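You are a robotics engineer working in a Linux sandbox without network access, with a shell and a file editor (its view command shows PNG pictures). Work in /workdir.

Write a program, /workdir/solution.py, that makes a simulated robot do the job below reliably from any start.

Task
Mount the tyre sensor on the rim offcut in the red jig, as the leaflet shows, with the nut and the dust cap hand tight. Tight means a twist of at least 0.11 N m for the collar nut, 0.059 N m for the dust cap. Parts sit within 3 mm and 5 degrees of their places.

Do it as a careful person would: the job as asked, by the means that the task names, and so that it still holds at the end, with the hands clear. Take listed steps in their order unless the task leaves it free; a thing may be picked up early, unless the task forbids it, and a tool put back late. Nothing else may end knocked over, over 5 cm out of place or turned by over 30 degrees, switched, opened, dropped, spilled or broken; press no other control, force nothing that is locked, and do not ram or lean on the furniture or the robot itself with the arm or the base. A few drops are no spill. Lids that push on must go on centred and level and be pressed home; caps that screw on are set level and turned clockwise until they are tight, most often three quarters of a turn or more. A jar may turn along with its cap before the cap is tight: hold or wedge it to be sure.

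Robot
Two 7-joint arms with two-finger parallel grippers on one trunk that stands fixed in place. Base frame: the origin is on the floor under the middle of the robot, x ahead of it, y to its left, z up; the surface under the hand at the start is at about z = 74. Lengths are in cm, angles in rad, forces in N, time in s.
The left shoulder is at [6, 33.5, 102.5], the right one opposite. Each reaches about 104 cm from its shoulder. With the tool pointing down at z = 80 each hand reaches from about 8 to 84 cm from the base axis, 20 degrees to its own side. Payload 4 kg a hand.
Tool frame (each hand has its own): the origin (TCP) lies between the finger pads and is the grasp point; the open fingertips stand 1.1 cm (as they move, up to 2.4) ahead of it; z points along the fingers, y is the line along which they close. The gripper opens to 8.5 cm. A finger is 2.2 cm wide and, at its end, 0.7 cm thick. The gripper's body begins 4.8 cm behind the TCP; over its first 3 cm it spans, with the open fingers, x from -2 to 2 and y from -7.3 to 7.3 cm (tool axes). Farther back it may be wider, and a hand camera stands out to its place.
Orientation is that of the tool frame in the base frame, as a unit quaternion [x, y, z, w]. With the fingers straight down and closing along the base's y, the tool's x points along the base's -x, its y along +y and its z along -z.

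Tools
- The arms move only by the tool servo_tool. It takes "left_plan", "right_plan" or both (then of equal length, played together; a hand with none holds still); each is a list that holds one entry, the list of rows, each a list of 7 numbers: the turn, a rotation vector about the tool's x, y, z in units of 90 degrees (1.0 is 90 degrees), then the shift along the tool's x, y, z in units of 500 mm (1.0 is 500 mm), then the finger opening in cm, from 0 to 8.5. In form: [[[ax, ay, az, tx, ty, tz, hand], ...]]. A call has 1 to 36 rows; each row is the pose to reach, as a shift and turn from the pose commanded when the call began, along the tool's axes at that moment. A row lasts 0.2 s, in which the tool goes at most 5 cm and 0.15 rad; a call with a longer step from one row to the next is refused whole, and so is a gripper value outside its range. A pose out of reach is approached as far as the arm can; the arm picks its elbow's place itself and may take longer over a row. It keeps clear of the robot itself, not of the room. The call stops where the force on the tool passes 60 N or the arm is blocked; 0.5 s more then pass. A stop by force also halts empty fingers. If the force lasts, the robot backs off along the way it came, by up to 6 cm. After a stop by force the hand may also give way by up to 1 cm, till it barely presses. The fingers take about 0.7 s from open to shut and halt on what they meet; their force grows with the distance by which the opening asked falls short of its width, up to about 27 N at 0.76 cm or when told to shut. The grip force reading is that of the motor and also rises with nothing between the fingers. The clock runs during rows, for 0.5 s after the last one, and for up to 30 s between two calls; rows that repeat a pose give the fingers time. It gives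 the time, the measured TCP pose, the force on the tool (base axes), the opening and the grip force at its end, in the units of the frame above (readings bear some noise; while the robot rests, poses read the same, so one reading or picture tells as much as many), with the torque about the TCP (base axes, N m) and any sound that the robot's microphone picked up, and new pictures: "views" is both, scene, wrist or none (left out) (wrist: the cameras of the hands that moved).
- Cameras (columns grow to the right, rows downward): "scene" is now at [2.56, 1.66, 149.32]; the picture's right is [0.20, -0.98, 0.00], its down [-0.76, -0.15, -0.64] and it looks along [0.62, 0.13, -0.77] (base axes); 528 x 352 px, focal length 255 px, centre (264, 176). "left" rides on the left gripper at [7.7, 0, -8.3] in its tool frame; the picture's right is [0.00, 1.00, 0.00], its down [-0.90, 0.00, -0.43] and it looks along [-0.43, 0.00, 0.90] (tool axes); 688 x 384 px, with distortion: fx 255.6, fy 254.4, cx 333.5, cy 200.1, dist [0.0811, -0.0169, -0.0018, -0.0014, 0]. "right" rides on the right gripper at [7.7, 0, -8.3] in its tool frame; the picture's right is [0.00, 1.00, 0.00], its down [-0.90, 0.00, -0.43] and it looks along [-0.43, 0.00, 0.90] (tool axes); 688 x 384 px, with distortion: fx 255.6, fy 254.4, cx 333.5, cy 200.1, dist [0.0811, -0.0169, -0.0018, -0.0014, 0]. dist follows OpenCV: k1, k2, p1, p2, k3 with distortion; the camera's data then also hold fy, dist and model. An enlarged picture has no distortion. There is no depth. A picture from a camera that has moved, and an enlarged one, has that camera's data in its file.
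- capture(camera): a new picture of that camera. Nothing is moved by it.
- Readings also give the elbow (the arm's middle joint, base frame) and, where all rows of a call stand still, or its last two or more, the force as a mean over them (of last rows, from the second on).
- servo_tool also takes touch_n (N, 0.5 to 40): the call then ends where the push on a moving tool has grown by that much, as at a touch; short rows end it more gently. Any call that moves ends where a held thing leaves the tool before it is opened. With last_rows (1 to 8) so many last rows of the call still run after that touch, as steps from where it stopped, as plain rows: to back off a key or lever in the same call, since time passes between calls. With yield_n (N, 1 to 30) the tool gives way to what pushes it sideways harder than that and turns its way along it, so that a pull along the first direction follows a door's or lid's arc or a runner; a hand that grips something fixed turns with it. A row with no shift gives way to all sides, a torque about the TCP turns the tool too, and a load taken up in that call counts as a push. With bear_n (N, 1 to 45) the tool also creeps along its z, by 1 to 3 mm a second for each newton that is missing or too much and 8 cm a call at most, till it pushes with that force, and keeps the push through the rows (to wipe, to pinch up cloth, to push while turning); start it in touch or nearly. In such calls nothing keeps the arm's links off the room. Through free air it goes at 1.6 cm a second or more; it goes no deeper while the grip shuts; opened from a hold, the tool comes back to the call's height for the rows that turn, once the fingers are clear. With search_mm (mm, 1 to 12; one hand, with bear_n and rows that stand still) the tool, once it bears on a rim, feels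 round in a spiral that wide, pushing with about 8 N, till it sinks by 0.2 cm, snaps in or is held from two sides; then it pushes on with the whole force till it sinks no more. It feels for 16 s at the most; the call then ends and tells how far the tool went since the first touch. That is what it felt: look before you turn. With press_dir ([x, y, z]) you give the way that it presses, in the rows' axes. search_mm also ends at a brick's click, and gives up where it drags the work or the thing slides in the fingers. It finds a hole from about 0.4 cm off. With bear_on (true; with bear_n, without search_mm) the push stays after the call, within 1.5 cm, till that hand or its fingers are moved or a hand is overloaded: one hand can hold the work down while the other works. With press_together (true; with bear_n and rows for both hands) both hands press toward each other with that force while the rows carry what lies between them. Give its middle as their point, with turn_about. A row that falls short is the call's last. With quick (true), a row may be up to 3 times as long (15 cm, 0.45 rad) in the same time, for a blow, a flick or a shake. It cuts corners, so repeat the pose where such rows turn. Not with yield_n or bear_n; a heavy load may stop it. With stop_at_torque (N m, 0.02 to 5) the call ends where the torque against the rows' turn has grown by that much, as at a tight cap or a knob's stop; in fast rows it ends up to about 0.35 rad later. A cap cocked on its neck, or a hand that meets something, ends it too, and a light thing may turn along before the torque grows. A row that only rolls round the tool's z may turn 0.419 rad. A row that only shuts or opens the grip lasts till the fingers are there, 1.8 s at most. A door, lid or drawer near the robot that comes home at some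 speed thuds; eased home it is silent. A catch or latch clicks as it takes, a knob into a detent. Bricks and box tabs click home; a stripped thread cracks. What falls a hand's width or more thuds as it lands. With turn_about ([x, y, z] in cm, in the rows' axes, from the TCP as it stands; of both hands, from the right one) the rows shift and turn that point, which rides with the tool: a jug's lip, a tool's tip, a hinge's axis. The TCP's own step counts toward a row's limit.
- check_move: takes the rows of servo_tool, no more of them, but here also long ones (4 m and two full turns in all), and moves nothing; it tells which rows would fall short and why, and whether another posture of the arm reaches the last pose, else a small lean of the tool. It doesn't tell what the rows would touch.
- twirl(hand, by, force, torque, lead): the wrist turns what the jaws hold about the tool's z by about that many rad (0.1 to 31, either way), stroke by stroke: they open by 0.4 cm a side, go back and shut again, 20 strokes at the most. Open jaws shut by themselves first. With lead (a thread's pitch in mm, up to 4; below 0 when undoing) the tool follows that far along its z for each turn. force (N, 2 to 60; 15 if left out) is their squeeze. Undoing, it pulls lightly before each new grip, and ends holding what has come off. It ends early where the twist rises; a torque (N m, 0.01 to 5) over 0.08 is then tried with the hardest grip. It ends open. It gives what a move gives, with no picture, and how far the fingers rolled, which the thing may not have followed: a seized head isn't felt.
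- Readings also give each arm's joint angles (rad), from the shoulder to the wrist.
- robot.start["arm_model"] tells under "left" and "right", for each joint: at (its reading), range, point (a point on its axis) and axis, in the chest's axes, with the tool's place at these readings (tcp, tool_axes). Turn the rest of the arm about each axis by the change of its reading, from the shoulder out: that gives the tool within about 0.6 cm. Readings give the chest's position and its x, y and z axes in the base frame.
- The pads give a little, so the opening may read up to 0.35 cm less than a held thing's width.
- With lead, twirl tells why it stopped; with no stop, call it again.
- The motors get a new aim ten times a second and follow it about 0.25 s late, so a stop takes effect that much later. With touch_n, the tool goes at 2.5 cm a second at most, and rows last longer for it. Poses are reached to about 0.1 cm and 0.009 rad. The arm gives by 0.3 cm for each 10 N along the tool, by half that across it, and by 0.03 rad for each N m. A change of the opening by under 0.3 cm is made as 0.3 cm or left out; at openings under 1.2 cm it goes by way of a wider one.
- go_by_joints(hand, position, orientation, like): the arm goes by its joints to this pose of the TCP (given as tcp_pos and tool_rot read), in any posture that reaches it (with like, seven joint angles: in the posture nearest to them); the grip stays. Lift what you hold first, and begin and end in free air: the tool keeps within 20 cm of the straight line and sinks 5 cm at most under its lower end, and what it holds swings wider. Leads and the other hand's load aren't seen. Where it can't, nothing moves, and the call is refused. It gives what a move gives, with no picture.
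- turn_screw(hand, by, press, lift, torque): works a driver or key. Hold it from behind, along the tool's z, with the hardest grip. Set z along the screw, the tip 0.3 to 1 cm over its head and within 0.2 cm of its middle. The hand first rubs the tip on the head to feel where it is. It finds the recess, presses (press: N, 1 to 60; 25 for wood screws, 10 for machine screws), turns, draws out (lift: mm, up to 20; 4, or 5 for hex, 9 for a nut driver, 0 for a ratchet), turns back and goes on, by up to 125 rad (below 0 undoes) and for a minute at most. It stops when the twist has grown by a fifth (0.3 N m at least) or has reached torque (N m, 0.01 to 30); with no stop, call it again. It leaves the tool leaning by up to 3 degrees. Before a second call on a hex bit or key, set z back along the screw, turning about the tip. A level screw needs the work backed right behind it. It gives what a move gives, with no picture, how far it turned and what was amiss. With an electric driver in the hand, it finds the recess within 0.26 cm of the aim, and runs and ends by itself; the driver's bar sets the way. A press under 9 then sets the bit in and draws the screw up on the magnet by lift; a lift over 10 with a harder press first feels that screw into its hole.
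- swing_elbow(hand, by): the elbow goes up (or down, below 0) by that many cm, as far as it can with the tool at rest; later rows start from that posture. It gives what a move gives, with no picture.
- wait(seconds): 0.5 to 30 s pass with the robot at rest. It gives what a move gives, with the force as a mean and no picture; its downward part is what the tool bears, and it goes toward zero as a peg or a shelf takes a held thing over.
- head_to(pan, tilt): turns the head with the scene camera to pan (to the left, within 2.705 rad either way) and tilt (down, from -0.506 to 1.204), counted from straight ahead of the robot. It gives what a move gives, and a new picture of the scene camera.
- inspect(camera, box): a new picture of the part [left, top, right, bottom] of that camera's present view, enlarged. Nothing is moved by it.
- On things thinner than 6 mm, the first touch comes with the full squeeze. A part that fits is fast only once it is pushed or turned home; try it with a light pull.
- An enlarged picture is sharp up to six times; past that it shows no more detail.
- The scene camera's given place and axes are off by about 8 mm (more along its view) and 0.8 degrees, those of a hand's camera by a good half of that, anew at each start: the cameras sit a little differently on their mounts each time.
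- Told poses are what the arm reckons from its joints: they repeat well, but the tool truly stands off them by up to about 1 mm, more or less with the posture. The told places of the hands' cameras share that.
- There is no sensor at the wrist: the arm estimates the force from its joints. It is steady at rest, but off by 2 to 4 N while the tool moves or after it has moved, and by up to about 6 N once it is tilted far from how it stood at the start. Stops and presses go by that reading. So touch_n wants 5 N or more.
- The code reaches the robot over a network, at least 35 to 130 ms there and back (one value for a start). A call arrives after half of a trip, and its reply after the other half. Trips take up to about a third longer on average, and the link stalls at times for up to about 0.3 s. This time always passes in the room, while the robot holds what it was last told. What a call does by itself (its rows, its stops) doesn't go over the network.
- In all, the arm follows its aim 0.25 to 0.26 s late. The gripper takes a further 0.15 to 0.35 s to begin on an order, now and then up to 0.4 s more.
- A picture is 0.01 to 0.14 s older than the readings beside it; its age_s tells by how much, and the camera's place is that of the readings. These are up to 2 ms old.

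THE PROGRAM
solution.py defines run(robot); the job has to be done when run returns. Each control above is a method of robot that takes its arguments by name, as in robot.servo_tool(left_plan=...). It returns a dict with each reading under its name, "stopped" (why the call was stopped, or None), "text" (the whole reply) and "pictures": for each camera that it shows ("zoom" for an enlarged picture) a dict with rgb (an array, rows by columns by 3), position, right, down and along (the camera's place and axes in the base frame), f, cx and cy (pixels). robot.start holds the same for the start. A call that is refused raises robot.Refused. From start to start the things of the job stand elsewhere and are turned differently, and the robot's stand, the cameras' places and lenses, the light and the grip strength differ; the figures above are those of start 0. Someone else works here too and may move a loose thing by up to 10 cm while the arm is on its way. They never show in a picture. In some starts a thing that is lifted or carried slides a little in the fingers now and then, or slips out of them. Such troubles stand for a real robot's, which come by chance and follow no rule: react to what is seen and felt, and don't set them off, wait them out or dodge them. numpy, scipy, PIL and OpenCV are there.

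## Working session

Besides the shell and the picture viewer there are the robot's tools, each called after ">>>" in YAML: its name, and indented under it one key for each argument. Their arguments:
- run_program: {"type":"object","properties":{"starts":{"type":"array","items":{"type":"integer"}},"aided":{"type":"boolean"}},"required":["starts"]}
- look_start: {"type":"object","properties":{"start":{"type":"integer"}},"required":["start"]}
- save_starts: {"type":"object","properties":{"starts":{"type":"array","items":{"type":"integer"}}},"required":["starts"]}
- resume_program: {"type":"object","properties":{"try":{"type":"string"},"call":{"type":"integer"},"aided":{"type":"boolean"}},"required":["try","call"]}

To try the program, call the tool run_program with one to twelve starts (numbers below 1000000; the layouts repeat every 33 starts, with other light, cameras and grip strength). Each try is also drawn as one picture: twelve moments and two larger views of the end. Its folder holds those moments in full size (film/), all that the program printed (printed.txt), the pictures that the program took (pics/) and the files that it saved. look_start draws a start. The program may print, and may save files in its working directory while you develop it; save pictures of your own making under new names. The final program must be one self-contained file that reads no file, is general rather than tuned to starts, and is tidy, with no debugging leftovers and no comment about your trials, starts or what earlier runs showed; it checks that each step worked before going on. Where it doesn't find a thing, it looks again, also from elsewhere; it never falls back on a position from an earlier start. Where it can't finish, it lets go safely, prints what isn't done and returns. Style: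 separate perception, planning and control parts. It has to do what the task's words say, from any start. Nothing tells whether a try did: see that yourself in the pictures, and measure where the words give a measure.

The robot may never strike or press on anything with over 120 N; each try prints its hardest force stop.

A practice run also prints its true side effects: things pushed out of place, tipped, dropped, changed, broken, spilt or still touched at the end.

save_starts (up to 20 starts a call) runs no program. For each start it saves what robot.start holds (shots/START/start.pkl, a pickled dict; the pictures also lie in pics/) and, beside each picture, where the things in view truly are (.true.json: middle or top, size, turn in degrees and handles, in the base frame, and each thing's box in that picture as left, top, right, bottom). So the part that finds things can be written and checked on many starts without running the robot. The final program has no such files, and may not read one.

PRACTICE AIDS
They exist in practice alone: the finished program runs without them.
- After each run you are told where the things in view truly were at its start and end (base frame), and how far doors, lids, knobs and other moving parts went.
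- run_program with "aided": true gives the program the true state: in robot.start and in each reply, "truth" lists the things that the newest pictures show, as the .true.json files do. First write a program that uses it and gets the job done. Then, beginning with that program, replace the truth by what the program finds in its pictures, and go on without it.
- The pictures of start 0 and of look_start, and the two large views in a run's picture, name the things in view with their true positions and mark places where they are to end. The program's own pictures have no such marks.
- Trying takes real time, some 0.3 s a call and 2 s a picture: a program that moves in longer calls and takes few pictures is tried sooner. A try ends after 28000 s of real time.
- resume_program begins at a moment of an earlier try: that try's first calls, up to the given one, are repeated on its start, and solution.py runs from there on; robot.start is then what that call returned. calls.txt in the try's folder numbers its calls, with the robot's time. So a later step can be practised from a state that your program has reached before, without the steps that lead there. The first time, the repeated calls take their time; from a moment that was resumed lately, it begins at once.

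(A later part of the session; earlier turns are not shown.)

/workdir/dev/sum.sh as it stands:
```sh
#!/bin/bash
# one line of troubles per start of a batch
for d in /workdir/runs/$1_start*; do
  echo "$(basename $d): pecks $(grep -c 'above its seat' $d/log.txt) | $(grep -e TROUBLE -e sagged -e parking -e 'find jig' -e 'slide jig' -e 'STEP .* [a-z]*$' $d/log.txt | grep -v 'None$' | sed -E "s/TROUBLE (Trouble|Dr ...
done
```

>>> run_program:
  starts: [80,81,82,83,84,85,86,87,99,100,101,102]

```text
start 80: the program ran to its end; ended at 607 s after 187 calls; force stops 0; side effects: none; picture: runs/048_start80/film.png
truly, at the start (base frame, cm): valve jig middle [70.2, 10.6, 78.3], turned 105.0 degrees; upright tyre sensor middle [60.0, 29.0, 78.7], turned -90.0 degrees; sealing grommet middle [68.0, -7.0, 76.3], turned -90.0 degrees; wheel rim offcut middle [70.9, 31.0, 76.9], turned -90.0 degrees; collar nut middle [63.0, -14.0, 76.4], turned -90.0 degrees; dust cap middle [49.7, 2.4, 75.9], turned 179.0 degrees; blue parts board middle [63.0, 9.0, 75.1], turned -90.0 degrees
truly, at the end (base frame, cm): valve jig middle [70.2, 10.6, 78.3], turned 105.0 degrees; upright tyre sensor middle [70.2, 10.6, 80.5], turned -75.0 degrees; sealing grommet middle [70.2, 10.7, 80.5], turned -145.0 degrees; wheel rim offcut middle [69.8, 10.6, 81.4], turned 105.0 degrees; collar nut middle [70.2, 10.6, 81.8], turned -72.0 degrees; dust cap middle [70.2, 10.6, 83.9], turned -166.0 degrees; blue parts board middle [63.0, 9.0, 75.1], turned -90.0 degrees; valve mount leaflet middle [89.8, 9.0, 87.3], turned -90.0 degrees

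start 81: the program ran to its end; ended at 777 s after 252 calls; force stops 0; side effects: none; picture: runs/048_start81/film.png
truly, at the start (base frame, cm): valve jig middle [60.4, 13.4, 78.3], turned -77.0 degrees; upright tyre sensor middle [60.0, 29.0, 78.7], turned -90.0 degrees; sealing grommet middle [68.0, -7.0, 76.3], turned -90.0 degrees; wheel rim offcut middle [70.9, 31.0, 76.9], turned -90.0 degrees; collar nut middle [63.0, -14.0, 76.4], turned -90.0 degrees; dust cap middle [50.1, 20.4, 75.9], turned -127.0 degrees; blue parts board middle [63.0, 9.0, 75.1], turned -90.0 degrees
truly, at the end (base frame, cm): valve jig middle [60.4, 13.4, 78.3], turned -77.0 degrees; upright tyre sensor middle [60.4, 13.5, 80.5], turned -78.0 degrees; sealing grommet middle [60.4, 13.5, 80.5], turned -120.0 degrees; wheel rim offcut middle [60.8, 13.6, 81.4], turned -78.0 degrees; collar nut middle [60.4, 13.5, 81.8], turned 126.0 degrees; dust cap middle [60.4, 13.5, 83.9], turned -134.0 degrees; blue parts board middle [63.0, 9.0, 75.1], turned -90.0 degrees; valve mount leaflet middle [89.8, 9.0, 87.3], turned -90.0 degrees

start 82: the program ran to its end; ended at 593 s after 186 calls; force stops 0; side effects: none; picture: runs/048_start82/film.png
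truly, at the start (base frame, cm): valve jig middle [68.8, 11.9, 78.3], turned 96.0 degrees; upright tyre sensor middle [65.0, 34.0, 78.7], turned -90.0 degrees; sealing grommet middle [73.0, -2.0, 76.3], turned -90.0 degrees; wheel rim offcut middle [75.9, 36.0, 76.9], turned -90.0 degrees; collar nut middle [68.0, -9.0, 76.4], turned -90.0 degrees; dust cap middle [53.0, 4.0, 75.9], turned -47.0 degrees; blue parts board middle [68.0, 14.0, 75.1], turned -90.0 degrees; valve mount leaflet middle [94.9, 25.5, 87.3], turned -90.0 degrees
truly, at the end (base frame, cm): valve jig middle [68.8, 12.0, 78.3], turned 96.0 degrees; upright tyre sensor middle [68.8, 12.0, 80.5], turned -85.0 degrees; sealing grommet middle [68.8, 12.0, 80.5], turned -129.0 degrees; wheel rim offcut middle [68.4, 12.0, 81.4], turned 95.0 degrees; collar nut middle [68.8, 12.0, 81.8], turned -88.0 degrees; dust cap middle [68.8, 12.0, 83.9], turned -47.0 degrees; blue parts board middle [68.0, 14.0, 75.1], turned -90.0 degrees; valve mount leaflet middle [94.9, 25.5, 87.3], turned -90.0 degrees

start 83: the program ran to its end; ended at 620 s after 219 calls; force stops 0; side effects: none; picture: runs/048_start83/film.png
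truly, at the start (base frame, cm): valve jig middle [60.0, 11.9, 78.3], turned 87.0 degrees; upright tyre sensor middle [60.0, 29.0, 78.7], turned -90.0 degrees; sealing grommet middle [68.0, -7.0, 76.3], turned -90.0 degrees; wheel rim offcut middle [70.9, 31.0, 76.9], turned -90.0 degrees; collar nut middle [63.0, -14.0, 76.4], turned -90.0 degrees; dust cap middle [53.3, 14.0, 75.9], turned 140.0 degrees; blue parts board middle [63.0, 9.0, 75.1], turned -90.0 degrees
truly, at the end (base frame, cm): valve jig middle [60.0, 11.9, 78.3], turned 87.0 degrees; upright tyre sensor middle [60.0, 11.9, 80.5], turned -94.0 degrees; wheel rim offcut middle [59.6, 11.9, 81.4], turned 87.0 degrees; collar nut middle [60.0, 11.9, 81.8], turned -89.0 degrees; dust cap middle [60.0, 11.9, 83.9], turned 122.0 degrees; blue parts board middle [63.0, 9.0, 75.1], turned -90.0 degrees; valve mount leaflet middle [89.8, 9.0, 87.3], turned -90.0 degrees

start 84: the program ran to its end; ended at 616 s after 197 calls; force stops 0; side effects: none; picture: runs/048_start84/film.png
truly, at the start (base frame, cm): valve jig middle [68.6, 1.9, 78.3], turned 176.0 degrees; upright tyre sensor middle [65.0, 29.0, 78.7], turned -90.0 degrees; sealing grommet middle [73.0, -7.0, 76.3], turned -90.0 degrees; wheel rim offcut middle [75.9, 31.0, 76.9], turned -90.0 degrees; collar nut middle [68.0, -14.0, 76.4], turned -90.0 degrees; dust cap middle [61.8, -14.6, 75.9], turned -73.0 degrees; blue parts board middle [68.0, 9.0, 75.1], turned -90.0 degrees
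truly, at the end (base frame, cm): valve jig middle [68.6, 1.9, 78.3], turned 175.0 degrees; upright tyre sensor middle [68.6, 1.9, 80.5], turned -5.0 degrees; sealing grommet middle [68.6, 1.9, 80.5], turned -66.0 degrees; wheel rim offcut middle [68.6, 1.5, 81.4], turned 175.0 degrees; collar nut middle [68.6, 1.9, 81.8], turned -102.0 degrees; dust cap middle [68.6, 1.9, 83.9], turned -79.0 degrees; blue parts board middle [68.0, 9.0, 75.1], turned -90.0 degrees; valve mount leaflet middle [94.8, 9.0, 87.3], turned -90.0 degrees

start 85: the program ran to its end; ended at 719 s after 222 calls; force stops 0; side effects: none; picture: runs/048_start85/film.png
truly, at the start (base frame, cm): valve jig middle [60.6, -6.4, 78.3], turned 85.0 degrees; upright tyre sensor middle [60.0, 19.0, 78.7], turned -90.0 degrees; sealing grommet middle [68.0, -17.0, 76.3], turned -90.0 degrees; wheel rim offcut middle [70.9, 21.0, 76.9], turned -90.0 degrees; collar nut middle [73.3, -23.3, 76.0], turned -73.0 degrees; dust cap middle [50.0, -3.9, 75.9], turned -50.0 degrees; blue parts board middle [63.0, -1.0, 75.1], turned -90.0 degrees
truly, at the end (base frame, cm): valve jig middle [60.6, -6.4, 78.3], turned 85.0 degrees; upright tyre sensor middle [60.6, -6.3, 80.5], turned -95.0 degrees; sealing grommet middle [60.7, -6.3, 80.5], turned -142.0 degrees; wheel rim offcut middle [66.2, -5.7, 77.3], turned 85.0 degrees; collar nut middle [73.3, -23.3, 76.0], turned -73.0 degrees; dust cap middle [50.0, -3.9, 75.9], turned -50.0 degrees; blue parts board middle [63.0, -1.0, 75.1], turned -90.0 degrees; valve mount leaflet middle [90.1, 2.8, 87.3], turned -90.0 degrees
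Stopped, as there is no way to take the rim. Not done: fit the rim, tighten the collar nut, tighten the dust cap, put the jig back.

start 86: the program ran to its end; ended at 629 s after 209 calls; force stops 0; side effects: none; picture: runs/048_start86/film.png
truly, at the start (base frame, cm): valve jig middle [69.9, 11.0, 78.3], turned -85.0 degrees; upright tyre sensor middle [60.0, 29.0, 78.7], turned -90.0 degrees; sealing grommet middle [68.0, -7.0, 76.3], turned -90.0 degrees; wheel rim offcut middle [70.9, 31.0, 76.9], turned -90.0 degrees; collar nut middle [74.1, -14.6, 76.0], turned 3.0 degrees; dust cap middle [56.9, 23.8, 75.9], turned -8.0 degrees; blue parts board middle [63.0, 9.0, 75.1], turned -90.0 degrees
truly, at the end (base frame, cm): valve jig middle [69.9, 11.0, 78.3], turned -85.0 degrees; upright tyre sensor middle [70.0, 11.1, 80.5], turned -86.0 degrees; sealing grommet middle [70.0, 11.1, 80.5], turned -160.0 degrees; wheel rim offcut middle [70.4, 11.1, 81.4], turned -86.0 degrees; collar nut middle [70.0, 11.1, 81.8], turned -26.0 degrees; dust cap middle [70.0, 11.1, 83.9], turned -35.0 degrees; blue parts board middle [63.0, 9.0, 75.1], turned -90.0 degrees; valve mount leaflet middle [89.8, 9.0, 87.3], turned -90.0 degrees

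start 87: the program ran to its end; ended at 600 s after 186 calls; force stops 0; side effects: none; picture: runs/048_start87/film.png
truly, at the start (base frame, cm): valve jig middle [66.4, 5.2, 78.3], turned 49.0 degrees; upright tyre sensor middle [60.0, 19.0, 78.7], turned -90.0 degrees; sealing grommet middle [68.0, -17.0, 76.3], turned -90.0 degrees; wheel rim offcut middle [70.9, 21.0, 76.9], turned -90.0 degrees; collar nut middle [63.0, -24.0, 76.4], turned -90.0 degrees; dust cap middle [53.8, -3.3, 75.9], turned 178.0 degrees; blue parts board middle [63.0, -1.0, 75.1], turned -90.0 degrees; valve mount leaflet middle [89.8, -1.0, 87.3], turned -90.0 degrees
truly, at the end (base frame, cm): valve jig middle [66.4, 5.2, 78.3], turned 49.0 degrees; upright tyre sensor middle [66.4, 5.2, 80.5], turned 48.0 degrees; sealing grommet middle [66.4, 5.3, 80.5], turned 2.0 degrees; wheel rim offcut middle [66.1, 5.5, 81.4], turned 48.0 degrees; collar nut middle [66.4, 5.2, 81.8], turned -103.0 degrees; dust cap middle [66.4, 5.2, 83.9], turned -179.0 degrees; blue parts board middle [63.0, -1.0, 75.1], turned -90.0 degrees; valve mount leaflet middle [89.8, -1.0, 87.3], turned -90.0 degrees

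start 99: the program ran to its end; ended at 634 s after 215 calls; force stops 0; side effects: none; picture: runs/048_start99/film.png
truly, at the start (base frame, cm): valve jig middle [72.2, 14.9, 78.3], turned 95.0 degrees; upright tyre sensor middle [60.0, 29.0, 78.7], turned -90.0 degrees; sealing grommet middle [68.0, -7.0, 76.3], turned -90.0 degrees; wheel rim offcut middle [70.9, 31.0, 76.9], turned -90.0 degrees; collar nut middle [70.8, -13.9, 76.0], turned -67.0 degrees; dust cap middle [49.1, -3.5, 75.9], turned -3.0 degrees; blue parts board middle [63.0, 9.0, 75.1], turned -90.0 degrees
truly, at the end (base frame, cm): valve jig middle [72.2, 15.0, 78.3], turned 95.0 degrees; upright tyre sensor middle [72.2, 15.0, 80.5], turned -86.0 degrees; sealing grommet middle [72.2, 15.0, 80.5], turned -156.0 degrees; wheel rim offcut middle [71.8, 14.9, 81.4], turned 94.0 degrees; collar nut middle [72.2, 15.0, 81.8], turned -98.0 degrees; dust cap middle [72.2, 15.0, 83.9], turned 15.0 degrees; valve mount leaflet middle [89.8, 9.0, 87.3], turned -90.0 degrees; blue parts board middle [63.0, 9.0, 75.1], turned -90.0 degrees

start 100: the program ran to its end; ended at 620 s after 202 calls; force stops 0; side effects: none; picture: runs/048_start100/film.png
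truly, at the start (base frame, cm): valve jig middle [66.2, 7.3, 78.3], turned -18.0 degrees; upright tyre sensor middle [60.0, 24.0, 78.7], turned -90.0 degrees; sealing grommet middle [68.0, -12.0, 76.3], turned -90.0 degrees; wheel rim offcut middle [70.9, 26.0, 76.9], turned -90.0 degrees; collar nut middle [59.3, -10.2, 76.0], turned 140.0 degrees; dust cap middle [50.8, -11.8, 75.9], turned -101.0 degrees; blue parts board middle [63.0, 4.0, 75.1], turned -90.0 degrees
truly, at the end (base frame, cm): valve jig middle [66.2, 7.3, 78.3], turned -18.0 degrees; upright tyre sensor middle [66.2, 7.3, 80.5], turned -19.0 degrees; sealing grommet middle [66.2, 7.4, 80.5], turned -48.0 degrees; wheel rim offcut middle [66.3, 7.7, 81.4], turned -19.0 degrees; collar nut middle [66.2, 7.3, 81.8], turned -140.0 degrees; dust cap middle [66.2, 7.4, 83.9], turned -71.0 degrees; blue parts board middle [63.0, 4.0, 75.1], turned -90.0 degrees; valve mount leaflet middle [89.8, 4.0, 87.3], turned -90.0 degrees

start 101: the program ran to its end; ended at 596 s after 188 calls; force stops 0; side effects: none; picture: runs/048_start101/film.png
truly, at the start (base frame, cm): valve jig middle [64.2, 14.7, 78.3], turned -124.0 degrees; upright tyre sensor middle [60.0, 29.0, 78.7], turned -90.0 degrees; sealing grommet middle [68.0, -7.0, 76.3], turned -90.0 degrees; wheel rim offcut middle [70.9, 31.0, 76.9], turned -90.0 degrees; collar nut middle [63.0, -14.0, 76.4], turned -90.0 degrees; dust cap middle [56.2, 3.0, 75.9], turned -47.0 degrees; blue parts board middle [63.0, 9.0, 75.1], turned -90.0 degrees
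truly, at the end (base frame, cm): valve jig middle [64.2, 14.7, 78.3], turned -125.0 degrees; upright tyre sensor middle [64.2, 14.7, 80.5], turned 55.0 degrees; sealing grommet middle [64.2, 14.7, 80.5], turned 11.0 degrees; wheel rim offcut middle [64.5, 14.4, 81.4], turned -125.0 degrees; collar nut middle [64.2, 14.7, 81.8], turned -95.0 degrees; dust cap middle [64.2, 14.7, 83.9], turned -46.0 degrees; blue parts board middle [63.0, 9.0, 75.1], turned -90.0 degrees; valve mount leaflet middle [89.8, 9.0, 87.3], turned -90.0 degrees

start 102: the program ran to its end; ended at 659 s after 211 calls; force stops 0; side effects: none; picture: runs/048_start102/film.png
truly, at the start (base frame, cm): valve jig middle [64.7, 4.3, 78.3], turned -99.0 degrees; upright tyre sensor middle [64.9, 33.8, 78.7], turned -90.0 degrees; sealing grommet middle [73.0, -2.1, 76.3], turned -90.0 degrees; wheel rim offcut middle [75.8, 35.8, 76.9], turned -90.0 degrees; collar nut middle [70.1, -9.0, 76.0], turned -70.0 degrees; dust cap middle [54.4, -3.2, 75.9], turned 162.0 degrees; blue parts board middle [68.0, 13.9, 75.1], turned -90.0 degrees
truly, at the end (base frame, cm): valve jig middle [64.8, 4.4, 78.3], turned -99.0 degrees; upright tyre sensor middle [64.8, 4.4, 80.5], turned -99.0 degrees; sealing grommet middle [64.8, 4.4, 80.5], turned -135.0 degrees; wheel rim offcut middle [65.2, 4.4, 81.4], turned -99.0 degrees; collar nut middle [64.8, 4.4, 81.8], turned -171.0 degrees; dust cap middle [64.8, 4.4, 83.9], turned 165.0 degrees; blue parts board middle [68.0, 13.9, 75.1], turned -90.0 degrees; valve mount leaflet middle [94.8, 14.0, 87.3], turned -90.0 degrees
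```

```bash
cd /workdir && dev/sum.sh 048
```

```text
048_start100: pecks 5 |  33 sagged 0.51 ; 33 ('the sensor lies awry in the fingers') 0.87 ; 33 parking sensor ; 35 sagged 0.52 ;
048_start101: pecks 5 | 
048_start102: pecks 5 |  34 sagged 0.76 ; 87 ('slip') 4.1 ; 99 ('slip') 3.88 ;
048_start80: pecks 5 |  56 ('the fingers did not close on the grommet') 1.37 ;
048_start81: pecks 5 | 111 ('slip') 0.0 ;154 parking collar nut ;
048_start82: pecks 5 | 
048_start83: pecks 8 |  56 ('the fingers did not close on the grommet') 1.36 ;
048_start84: pecks 5 |  85 ('slip') 0.84 ;
048_start85: pecks 2 |  33 sagged 0.27 ; 33 ('the sensor lies awry in the fingers') 0.9 ; 33 parking sensor ; 35 sagged 0.38 ;113 ('slip') 3.31 ;125 parking rim ;146 ('slip') 0.86 ;163 ('there is no way to take the rim') 1.87 ;170 ('there is no way to take the rim') 2.89 ;177 ('there is no way to take the rim') 3.86 ;184 ('there is no way to take the rim') 4.88 ;191 ('there is no way to take the rim') 5.89 ;198 ('there is no way to take th
048_start86: pecks 11 |  56 ('the fingers did not close on the grommet') 1.32 ;
048_start87: pecks 5 | 
048_start99: pecks 5 |  57 ('the fingers did not close on the grommet') 1.37 ;119 ('the collar nut moved') 2.81 ;
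```

```bash
cd /workdir && wc -l src/*.py && cat src/10_geometry.py src/20_models.py
```

```text
  198 src/10_geometry.py
  254 src/20_models.py
  477 src/30_perception.py
  338 src/40_planning.py
   99 src/50_control.py
  502 src/60_job.py
    4 src/70_run.py
 1872 total
"""Mounts a tyre sensor on the rim offcut in the red jig.

The leaflet's steps, in order: the sensor goes into the jig's slots, the grommet over its stem with the flange down,
the rim over the stem and the pins with its lip away from FRONT, then the collar nut and the dust cap, both hand tight.

The left arm does the work. Its camera is calibrated on the jig, and each part is measured by laying a model of its
edges on the pictures: where it lies, how it sits in the fingers, and how it sits on the jig afterwards. A part that
has been moved or has fallen is looked for again, stood upright if need be, and fitted anew.
"""

import contextlib
import functools
import itertools
from dataclasses import dataclass

import cv2
import numpy as np
from scipy.optimize import least_squares
from scipy.spatial import ConvexHull
from scipy.spatial.transform import Rotation

# ======================================================================================
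# Geometry. Lengths are in cm, angles in rad; a pose is a 4 x 4 matrix.
# ======================================================================================

X, Y, Z = np.eye(3)


def unit(v):
    v = np.asarray(v, float)
    return v / np.maximum(np.linalg.norm(v, axis=-1, keepdims=True), 1e-12)


def pose(position=(0, 0, 0), axes=np.eye(3)):
    out = np.eye(4)
    out[:3, :3], out[:3, 3] = axes, position
    return out


def shift(x=0.0, y=0.0, z=0.0):
    return pose((x, y, z))


def turn(axis, angle):
    return pose(axes=cv2.Rodrigues(np.asarray(axis, float) * angle)[0])


def nudge(six):
    """The pose given by a shift and a rotation vector."""
    return pose(six[:3], cv2.Rodrigues(np.array(six[3:6], float))[0])


def six_of(p):
    return np.r_[p[:3, 3], Rotation.from_matrix(p[:3, :3]).as_rotvec()]


def inverse(p):
    return pose(-p[:3, :3].T @ p[:3, 3], p[:3, :3].T)


def apply(p, points):
    return np.asarray(points, float) @ p[:3, :3].T + p[:3, 3]


def heading(p):
    return float(np.arctan2(p[1, 0], p[0, 0]))


def lean(p):
    """How far a pose's z axis is off the vertical."""
    return float(np.arccos(np.clip(p[2, 2], -1, 1)))


def wrap(angle, period=2 * np.pi):
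    return (angle + period / 2) % period - period / 2


def upright(position, yaw=0.0):
    return shift(*position) @ turn(Z, yaw)


def raised(p, height):
    return shift(z=height) @ p


def distance(a, b):
    return float(np.linalg.norm(a[:3, 3] - b[:3, 3]))


def swing(start, end):
    """The rotation vector that takes one direction to another by the shortest way."""
    axis = np.cross(start, end)
    return unit(axis) * np.arctan2(np.linalg.norm(axis), np.dot(start, end))


def polygon(radius, z, count):
    angles = np.arange(count) * 2 * np.pi / count
    return np.stack([radius * np.cos(angles), radius * np.sin(angles), np.full(count, float(z))], axis=1)


class Shape:
    """Sample points on the edges of a body, with the convex solids that can hide them."""

    SKIN = 0.02

    def __init__(self, spacing):
        self.spacing = spacing
        self.points, self.tangents, self.radii = np.zeros((0, 3)), np.zeros((0, 3)), np.zeros(0)
        self.faces = np.zeros((0, 2, 3))
        self.solids, self.corners = [], np.zeros((0, 3))

    def _add(self, points, tangents, radius=0.0, faces=0.0):
        for r in ([radius, -radius] if radius else [0.0]):
            self.points = np.vstack([self.points, points])
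            self.tangents = np.vstack([self.tangents, np.broadcast_to(tangents, points.shape)])
            self.radii = np.r_[self.radii, np.full(len(points), r)]
            self.faces = np.vstack([self.faces, np.broadcast_to(faces, (len(points), 2, 3))])

    def line(self, a, b, radius=0.0, faces=0.0):
        """A sharp edge, the outline of a rod, or the rounded edge between faces with these two normals."""
        a, b = np.array(a, float), np.array(b, float)
        count = max(1, int(np.linalg.norm(b - a) / self.spacing + 0.537))
        self._add(a + np.outer((np.arange(count) + 0.5) / count, b - a), unit(b - a), radius, faces)

    def loop(self, points):
        for a, b in zip(points, np.roll(points, -1, axis=0)):
            self.line(a, b)

    def circle(self, radius, z, x=0.0, y=0.0):
        count = max(12, int(2 * np.pi * radius / self.spacing + 0.537))
        ring = polygon(1.0, 0.0, count)
        self._add(radius * ring + (x, y, z), np.cross(Z, ring))

    def solid(self, corners, bevel=0.0):
        corners = np.array(corners, float)
        planes = ConvexHull(corners).equations
        planes = planes[np.unique(planes.round(5), axis=0, return_index=True)[1]]
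        self.solids.append(planes + (0, 0, 0, self.SKIN + 0.3 * bevel))
        self.corners = np.vstack([self.corners, corners])

    def prism(self, face, sweep, edges=True):
        face = np.array(face, float)
        self.solid(np.vstack([face, face + sweep]))
        if edges:
            self.loop(face)
            self.loop(face + sweep)
            for corner in face:
                self.line(corner, corner + sweep)

    def box(self, xs, ys, zs, bevel=0.0, edges=True):
        self.solid(list(itertools.product(xs, ys, zs)), bevel)
        core = [(min(s) + bevel, max(s) - bevel) for s in (xs, ys, zs)]
        for a, b in itertools.combinations(itertools.product(*core), 2):
            across = np.equal(a, b)
            if edges and across.sum() == 2:
                self.line(a, b, bevel, np.diag(np.sign(a - np.mean(core, axis=1)))[across])

    def drum(self, radius, low, high, x=0.0, y=0.0, top_radius=None):
        """An upright cylinder, or with a top radius a cone, without its end circles."""
        self.solid(np.vstack([polygon(radius, low, 16), polygon(top_radius or radius, high, 16)]) + (x, y, 0))
        if top_radius is None:
            self.line((x, y, low), (x, y, high), radius)

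    def join(self, other, place):
        """Take in another body that stands at this pose in this one's frame."""
        axes = place[:3, :3].T
        self.points = np.vstack([self.points, apply(place, other.points)])
        self.tangents = np.vstack([self.tangents, other.tangents @ axes])
        self.radii = np.r_[self.radii, other.radii]
        self.faces = np.vstack([self.faces, other.faces @ axes])
        self.solids += [planes @ inverse(place) for planes in other.solids]
        self.corners = np.vstack([self.corners, apply(place, other.corners)])

    def contour(self, eye, chosen=slice(None)):
        """The edge points as they lie for an eye at this place in the body's frame."""
        points = self.points[chosen]
        return points + self.radii[chosen, None] * unit(np.cross(self.tangents[chosen], points - eye))

    def on_surface(self, eye):
        """Which of the contour points lie on the part of a rounded edge that really exists."""
        outward = self.contour(eye) - self.points
        return np.all(np.einsum("nk,nfk->nf", outward, self.faces) >= 0, axis=1)

    def hides(self, eye, points):
        """Which points the body hides from the eye, both given in its own frame."""
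        hidden = np.zeros(len(points), bool)
        for planes in self.solids:
            start = planes[:, :3] @ eye + planes[:, 3]
            rate = (points - eye) @ planes[:, :3].T
            cut = -start / np.where(np.abs(rate) < 1e-9, 1e-9, rate)
            enter = np.where(rate <= -1e-9, cut, 0.0).max(axis=1)
            leave = np.where(rate > -1e-9, cut, 1.0).min(axis=1)
            hidden |= np.maximum(enter, 0.0) < np.minimum(leave, 1.0)
        return hidden

    def gap(self, points):
        """How far, at least, the nearest of these points is outside the body."""
        return min((points @ planes[:, :3].T + planes[:, 3]).max(axis=1).min() for planes in self.solids)

# ======================================================================================
# Models. A part's frame has its origin in the middle of its underside, with z up.
# ======================================================================================

JIG_DECK, JIG_POSTS, PIN_SPAN = 1.8, 5.25, 5.1
SENSOR_COLLAR, STEM_TIP = 3.2, 7.2
LABEL = np.array([(-4.0, -3.7, JIG_DECK), (4.0, -3.7, JIG_DECK), (4.0, -2.3, JIG_DECK), (-4.0, -2.3, JIG_DECK)])


def jig_shape():
    shape = Shape(0.3)
    shape.box((-6.5, 6.5), (-4.0, 4.0), (0.0, JIG_DECK), 0.25)
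    shape.loop(LABEL)
    wall = ((0.0, JIG_DECK), (0.0, 2.99), (0.15, 3.19), (0.5, 3.19), (0.5, JIG_DECK))
    for end in (-1, 1):
        shape.box((end * 4.3, end * 5.9), (-1.79, 1.79), (JIG_DECK, JIG_POSTS), 0.06)
        shape.drum(0.3, JIG_POSTS, 6.19, end * PIN_SPAN)
        shape.circle(0.3, JIG_POSTS, end * PIN_SPAN)
        shape.circle(0.2, 6.39, end * PIN_SPAN)
        shape.prism([(end * (3.4 + out), -1.25, z) for out, z in wall], (0, 2.5, 0))
        for side in (-1, 1):
            shape.prism([(end * 2.65, side * (0.75 + out), z) for out, z in wall], (end * 0.75, 0, 0))
    return shape


def sensor_shape():
    shape = Shape(0.15)
    profile = []
    for quarter, (x, z) in enumerate(((2.62, 2.26), (-2.62, 2.26), (-2.62, 0.69), (2.62, 0.69))):
        arc = [np.array((np.cos(a), 0, np.sin(a))) for a in (quarter + np.linspace(0, 1, 5)) * np.pi / 2]
        profile += [(x, -0.69, z) + 0.69 * outward for outward in arc]
        shape.line((x, -0.69, z), (x, 0.69, z), 0.69, (arc[0], arc[-1]))
    shape.prism(profile, (0, 1.38, 0), edges=False)
    shape.loop(profile)
    shape.loop(profile + 1.38 * Y[None])
    for radius, low, high in ((0.75, 2.95, SENSOR_COLLAR), (0.458, SENSOR_COLLAR, 5.87), (0.376, 6.0, 7.1)):
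        shape.drum(radius, low, high)
        shape.circle(radius, low)
    shape.drum(0.376, 7.1, STEM_TIP, top_radius=0.3)
    for radius, z in ((0.75, SENSOR_COLLAR), (0.376, 7.1), (0.3, STEM_TIP)):
        shape.circle(radius, z)
    return shape


def grommet_shape():
    shape = Shape(0.1)
    for radius, low, high in ((0.95, 0.0, 0.25), (0.66, 0.25, 0.71)):
        shape.drum(radius, low, high)
        shape.circle(radius, low)
        shape.circle(radius, high)
    shape.circle(0.48, 0.0)
    shape.circle(0.48, 0.71)
    return shape


def rim_shape():
    shape = Shape(0.3)
    plate = ((-2.37, 0.0), (-2.37, 0.4), (2.35, 0.4), (2.5, 0.0))
    bend = ((2.35, 0.4), (2.8, 0.8), (3.2, 0.65), (2.5, 0.0))
    lip = ((2.8, 0.8), (2.8, 1.95), (3.0, 2.1), (3.2, 1.95), (3.2, 0.65))
    for face in (plate, bend, lip):
        shape.prism([(-6.19, y, z) for y, z in face], (12.38, 0, 0), edges=False)
    profile = plate[:3] + lip + plate[3:]
    for y, z in profile:
        shape.line((-6.19, y, z), (6.19, y, z))
    for end in (-1, 1):
        shape.loop([(end * 6.19, y, z) for y, z in profile])
    for x, radius in ((-PIN_SPAN, 0.39), (0.0, 0.72), (PIN_SPAN, 0.39)):
        shape.circle(radius, 0.0, x)
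        shape.circle(radius, 0.4, x)
    return shape


def nut_shape():
    shape = Shape(0.1)
    shape.drum(0.945, 0.0, 0.17)
    shape.prism(polygon(0.814, 0.22, 6), (0, 0, 1.65))
    for radius, z in ((0.945, 0.0), (0.945, 0.17), (0.49, 0.0), (0.49, 1.87)):
        shape.circle(radius, z)
    return shape


def cap_shape():
    shape = Shape(0.08)
    shape.drum(0.646, 0.0, 1.4)
    shape.drum(0.646, 1.4, 1.56, top_radius=0.5)
    for radius, z in ((0.646, 0.0), (0.646, 1.4), (0.5, 1.56), (0.4, 0.0)):
        shape.circle(radius, z)
    return shape


def tip_lead(opening):
    """How far the fingertips stand ahead of the TCP at this opening."""
    return float(np.sqrt(5.75**2 - (opening / 2 - 0.55) ** 2) - 3.3)


@functools.lru_cache(maxsize=64)
def hand_shape(opening):
    """The hand in the tool frame. Only the pads have edges; the rest hides things and takes up room."""
    shape = Shape(0.15)
    tip = tip_lead(opening)
    pad = ((-1.1, 3.75), (-1.1, 1.4), (-0.75, 0.0), (0.75, 0.0), (1.1, 1.4), (1.1, 3.75))
    back = ((0.7, 0.6), (1.25, 0.7), (1.75, 3.8), (0.7, 3.8))
    links = ((0.05, 3.7), (1.75, 3.4), (3.2, 4.6), (max(3.2, 5.6 - opening / 2), 9.0), (0.6 - opening / 2, 9.0))
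    for side in (-1, 1):
        shape.prism([(x, side * opening / 2, tip - up) for x, up in pad], (0, side * 0.75, 0))
        for half, face in ((0.9, back), (2.0, links)):
            shape.prism([(-half, side * (opening / 2 + out), tip - up) for out, up in face], (2 * half, 0, 0), False)
    shape.box((-2.0, 2.0), (-3.0, 3.0), (-8.0, -4.8), edges=False)
    shape.box((-3.9, 3.9), (-4.3, 4.3), (-14.0, -7.8), edges=False)
    shape.box((-6.8, -3.9), (-2.2, 2.2), (-15.0, -8.0), edges=False)
    shape.box((-4.7, 8.0), (-4.7, 4.7), (-31.0, -14.0), edges=False)
    return shape


def camera_shape():
    shape = Shape(1.0)
    shape.box((6.0, 10.6), (-1.8, 1.8), (-12.0, -7.4), edges=False)
    return shape


CAMERA_BODY = camera_shape()


@dataclass(frozen=True)
class Grip:
    """A way to hold a thing, in its own frame."""

    point: tuple  # what goes between the pads
    width: float
    depth: float  # how far the fingertips reach past that point
    spin: float = 0.0  # the pads close along y, turned by this about z
    roll: float = 0.0  # the fingers come from above, turned by this about x
    pitch: float = 0.0  # the lean of the fingers that suits best
    play: float = 1.4  # how much wider the fingers are opened to get round it
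    shut: float = 0.0  # the opening that is asked for to hold it
    unease: float = 0.0  # how much worse it is than the best way

    @property
    def opening(self):
        return self.width + self.play


@dataclass(frozen=True, eq=False)
class Part:
    name: str
    shape: Shape
    colour: str
    middle: tuple  # the middle of what has that colour
    cover: float  # the least share of that colour around the middle
    turns: int  # how often it looks the same in a full turn about its z; 0 if it is round
    grips: tuple = ()  # the best one first
    seat: float = 0.0  # the height of its underside in the jig's frame once it is set in place
    entry: float = JIG_DECK + STEM_TIP  # that height where it first meets what is there
    fallen: tuple = ()  # the tilts in which it can lie after a fall
    topples: tuple = ()  # the tilts from which it tips back upright by itself

    def radius(self):
        return float(np.linalg.norm(self.shape.corners - self.middle, axis=1).max())

    @property
    def small(self):
        return self.radius < 2

    @property
    def flat_tilts(self):
        """The turns from upright in which it can rest on a level top."""
        return [np.eye(4), *self.fallen]

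    @property
    def all_tilts(self):
        """Turns from upright that are spread over all the ways in which it may lean on something."""
        if self.small:
            return [turn(X, roll) for roll in np.linspace(0, np.pi, 10)]
        return [turn(apply(turn(Z, spin), X), angle) for angle in np.arange(0.3, 3.0, 0.3)
                for spin in np.linspace(0, 2 * np.pi / self.turns, int(18 * np.sin(angle) / self.turns) + 1, False)]

    def apart(self, place, other):
        """How far its middle at one pose is from its middle at another."""
        return float(np.linalg.norm(apply(place, self.middle) - apply(other, self.middle)))

    def resting(self, tilt):
        """Its pose with this tilt, on the plane z = 0 with its middle over the origin."""
        x, y, _ = apply(tilt, self.middle)
        return shift(-x, -y, -apply(tilt, self.shape.corners)[:, 2].min()) @ tilt

    def yaws(self, tilt, fineness):
        """The headings to try when looking for it."""
        turns = self.turns if abs(tilt[2, 2]) > 0.99 else 1
        step = min(0.26, 2 * self.shape.spacing / fineness / self.radius)
        return np.arange(0, 2 * np.pi / turns, step) if turns else [0.0]

    def tidied(self, place, floor):
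        """A measured pose without a lean, or a gap to the floor, that is only noise."""
        if np.sin(lean(place)) < 0.1:
            axes = turn(Z, heading(place)) @ turn(X, np.pi * (place[2, 2] < 0))
            place = shift(*apply(place, self.middle)) @ axes @ inverse(shift(*self.middle))
        elif not self.small:
            return place
        gap = apply(place, self.shape.corners)[:, 2].min() - floor
        return raised(place, -gap) if abs(gap) < 0.2 + 0.03 * self.radius else place


ON_SIDE, UPSIDE_DOWN = turn(X, np.pi / 2), turn(X, np.pi)

JIG = Part("jig", jig_shape(), "red", (0, 0, 3.2), 0.35, 1)
SENSOR = Part("sensor", sensor_shape(), "black", (0, 0, 1.5), 0.22, 2,
              (Grip((0, 0, 2.0), 1.38, 0.7), Grip((0, 0, 1.5), 6.62, 0.0, spin=np.pi / 2, unease=1.5)),
              seat=JIG_DECK, entry=3.19, fallen=(ON_SIDE, turn(Y, 2.13)), topples=(turn(Y, 0.3), turn(Y, 0.6)))
GROMMET = Part("grommet", grommet_shape(), "orange", (0, 0, 0.355), 0.25, 0,
               (Grip((0, 0, 0.12), 1.9, 0.35, pitch=0.3), Grip((0, 0, 0.5), 1.32, 0.17, shut=1.2, unease=1.5),
                Grip((0, 0, 0.12), 1.9, 0.06, unease=1.8)),
               seat=JIG_DECK + SENSOR_COLLAR, fallen=(UPSIDE_DOWN,), topples=(turn(X, 0.8), turn(X, 1.1)))
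RIM = Part("rim", rim_shape(), "grey", (0, 0.415, 1.05), 0.6, 1,
           (*(Grip((x, 0.41, 0.3), 5.57, depth, play=1.9, unease=0.5 * abs(x) + unease)
              for x in (0.0, -3.5, 3.5) for depth, unease in ((0.55, 0.0), (0.32, 1.0), (0.15, 4.0))),
            *(Grip((x, -1.9, 0.2), 0.4, 0.6, roll=np.pi / 2, play=1.8, unease=2.0 + 0.3 * abs(x))
              for x in (0.0, -2.7, 2.7, -5.3, 5.3))),
           seat=JIG_POSTS + 0.08, fallen=(turn(X, -2.82),),
           topples=tuple(turn(axis, angle) for angle in (0.6, 0.9, 1.2) for axis in (-X, Y, -Y)))
NUT = Part("collar nut", nut_shape(), "grey", (0, 0, 0.935), 0.25, 6,
           (Grip((0, 0, 1.25), 1.41, 0.5, pitch=0.2), Grip((0, 0, 0.85), 1.41, 0.05, unease=1.0),
            Grip((0, 0, 1.15), 1.41, 0.0, unease=2.5), Grip((0, 0, 0.1), 1.89, 0.4, unease=3.0)),
           seat=6.38, fallen=(turn(X, 1.71), UPSIDE_DOWN))
CAP = Part("dust cap", cap_shape(), "green", (0, 0, 0.78), 0.35, 0,
           (Grip((0, 0, 0.9), 1.29, 0.45, pitch=0.1), Grip((0, 0, 0.75), 1.29, -0.05, unease=1.5)),
           seat=8.23, fallen=(ON_SIDE, UPSIDE_DOWN))
ORDER = (SENSOR, GROMMET, RIM, NUT, CAP)

POST_GRIPS = [Grip((end * PIN_SPAN, 0, 4.5), width, 0.6, spin)
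              for end in (-1, 1) for width, spin in ((3.58, 0.0), (1.6, np.pi / 2))]
RIM_GRIPS = [Grip((x, 0.41, JIG_POSTS + 0.3), 5.57, 0.55) for x in (-2.5, 0.0, 2.5)]


def assembly(seated):
    """The jig and the parts that sit on it, given with their poses in its frame, as one thing."""
    shape = jig_shape()
    for part, inner in seated.items():
        shape.join(part.shape, inner)
    colour, middle = (RIM.colour, (0, 0.4, JIG_POSTS + 0.4)) if RIM in seated else (JIG.colour, JIG.middle)
    return Part(JIG.name, shape, colour, middle, 0.2, 1)


@dataclass(frozen=True)
class Thread:
    lead: float  # in mm
    home: float  # the height of the part's underside in the jig's frame once it is screwed down
    torque: float  # in N m, with a good margin over what counts as tight
    snug: float  # how much further the shut fingers may roll after that


THREADS = {NUT: Thread(1.0, 5.75, 0.16, 1.2), CAP: Thread(0.8, 8.05, 0.10, 0.6)}
```

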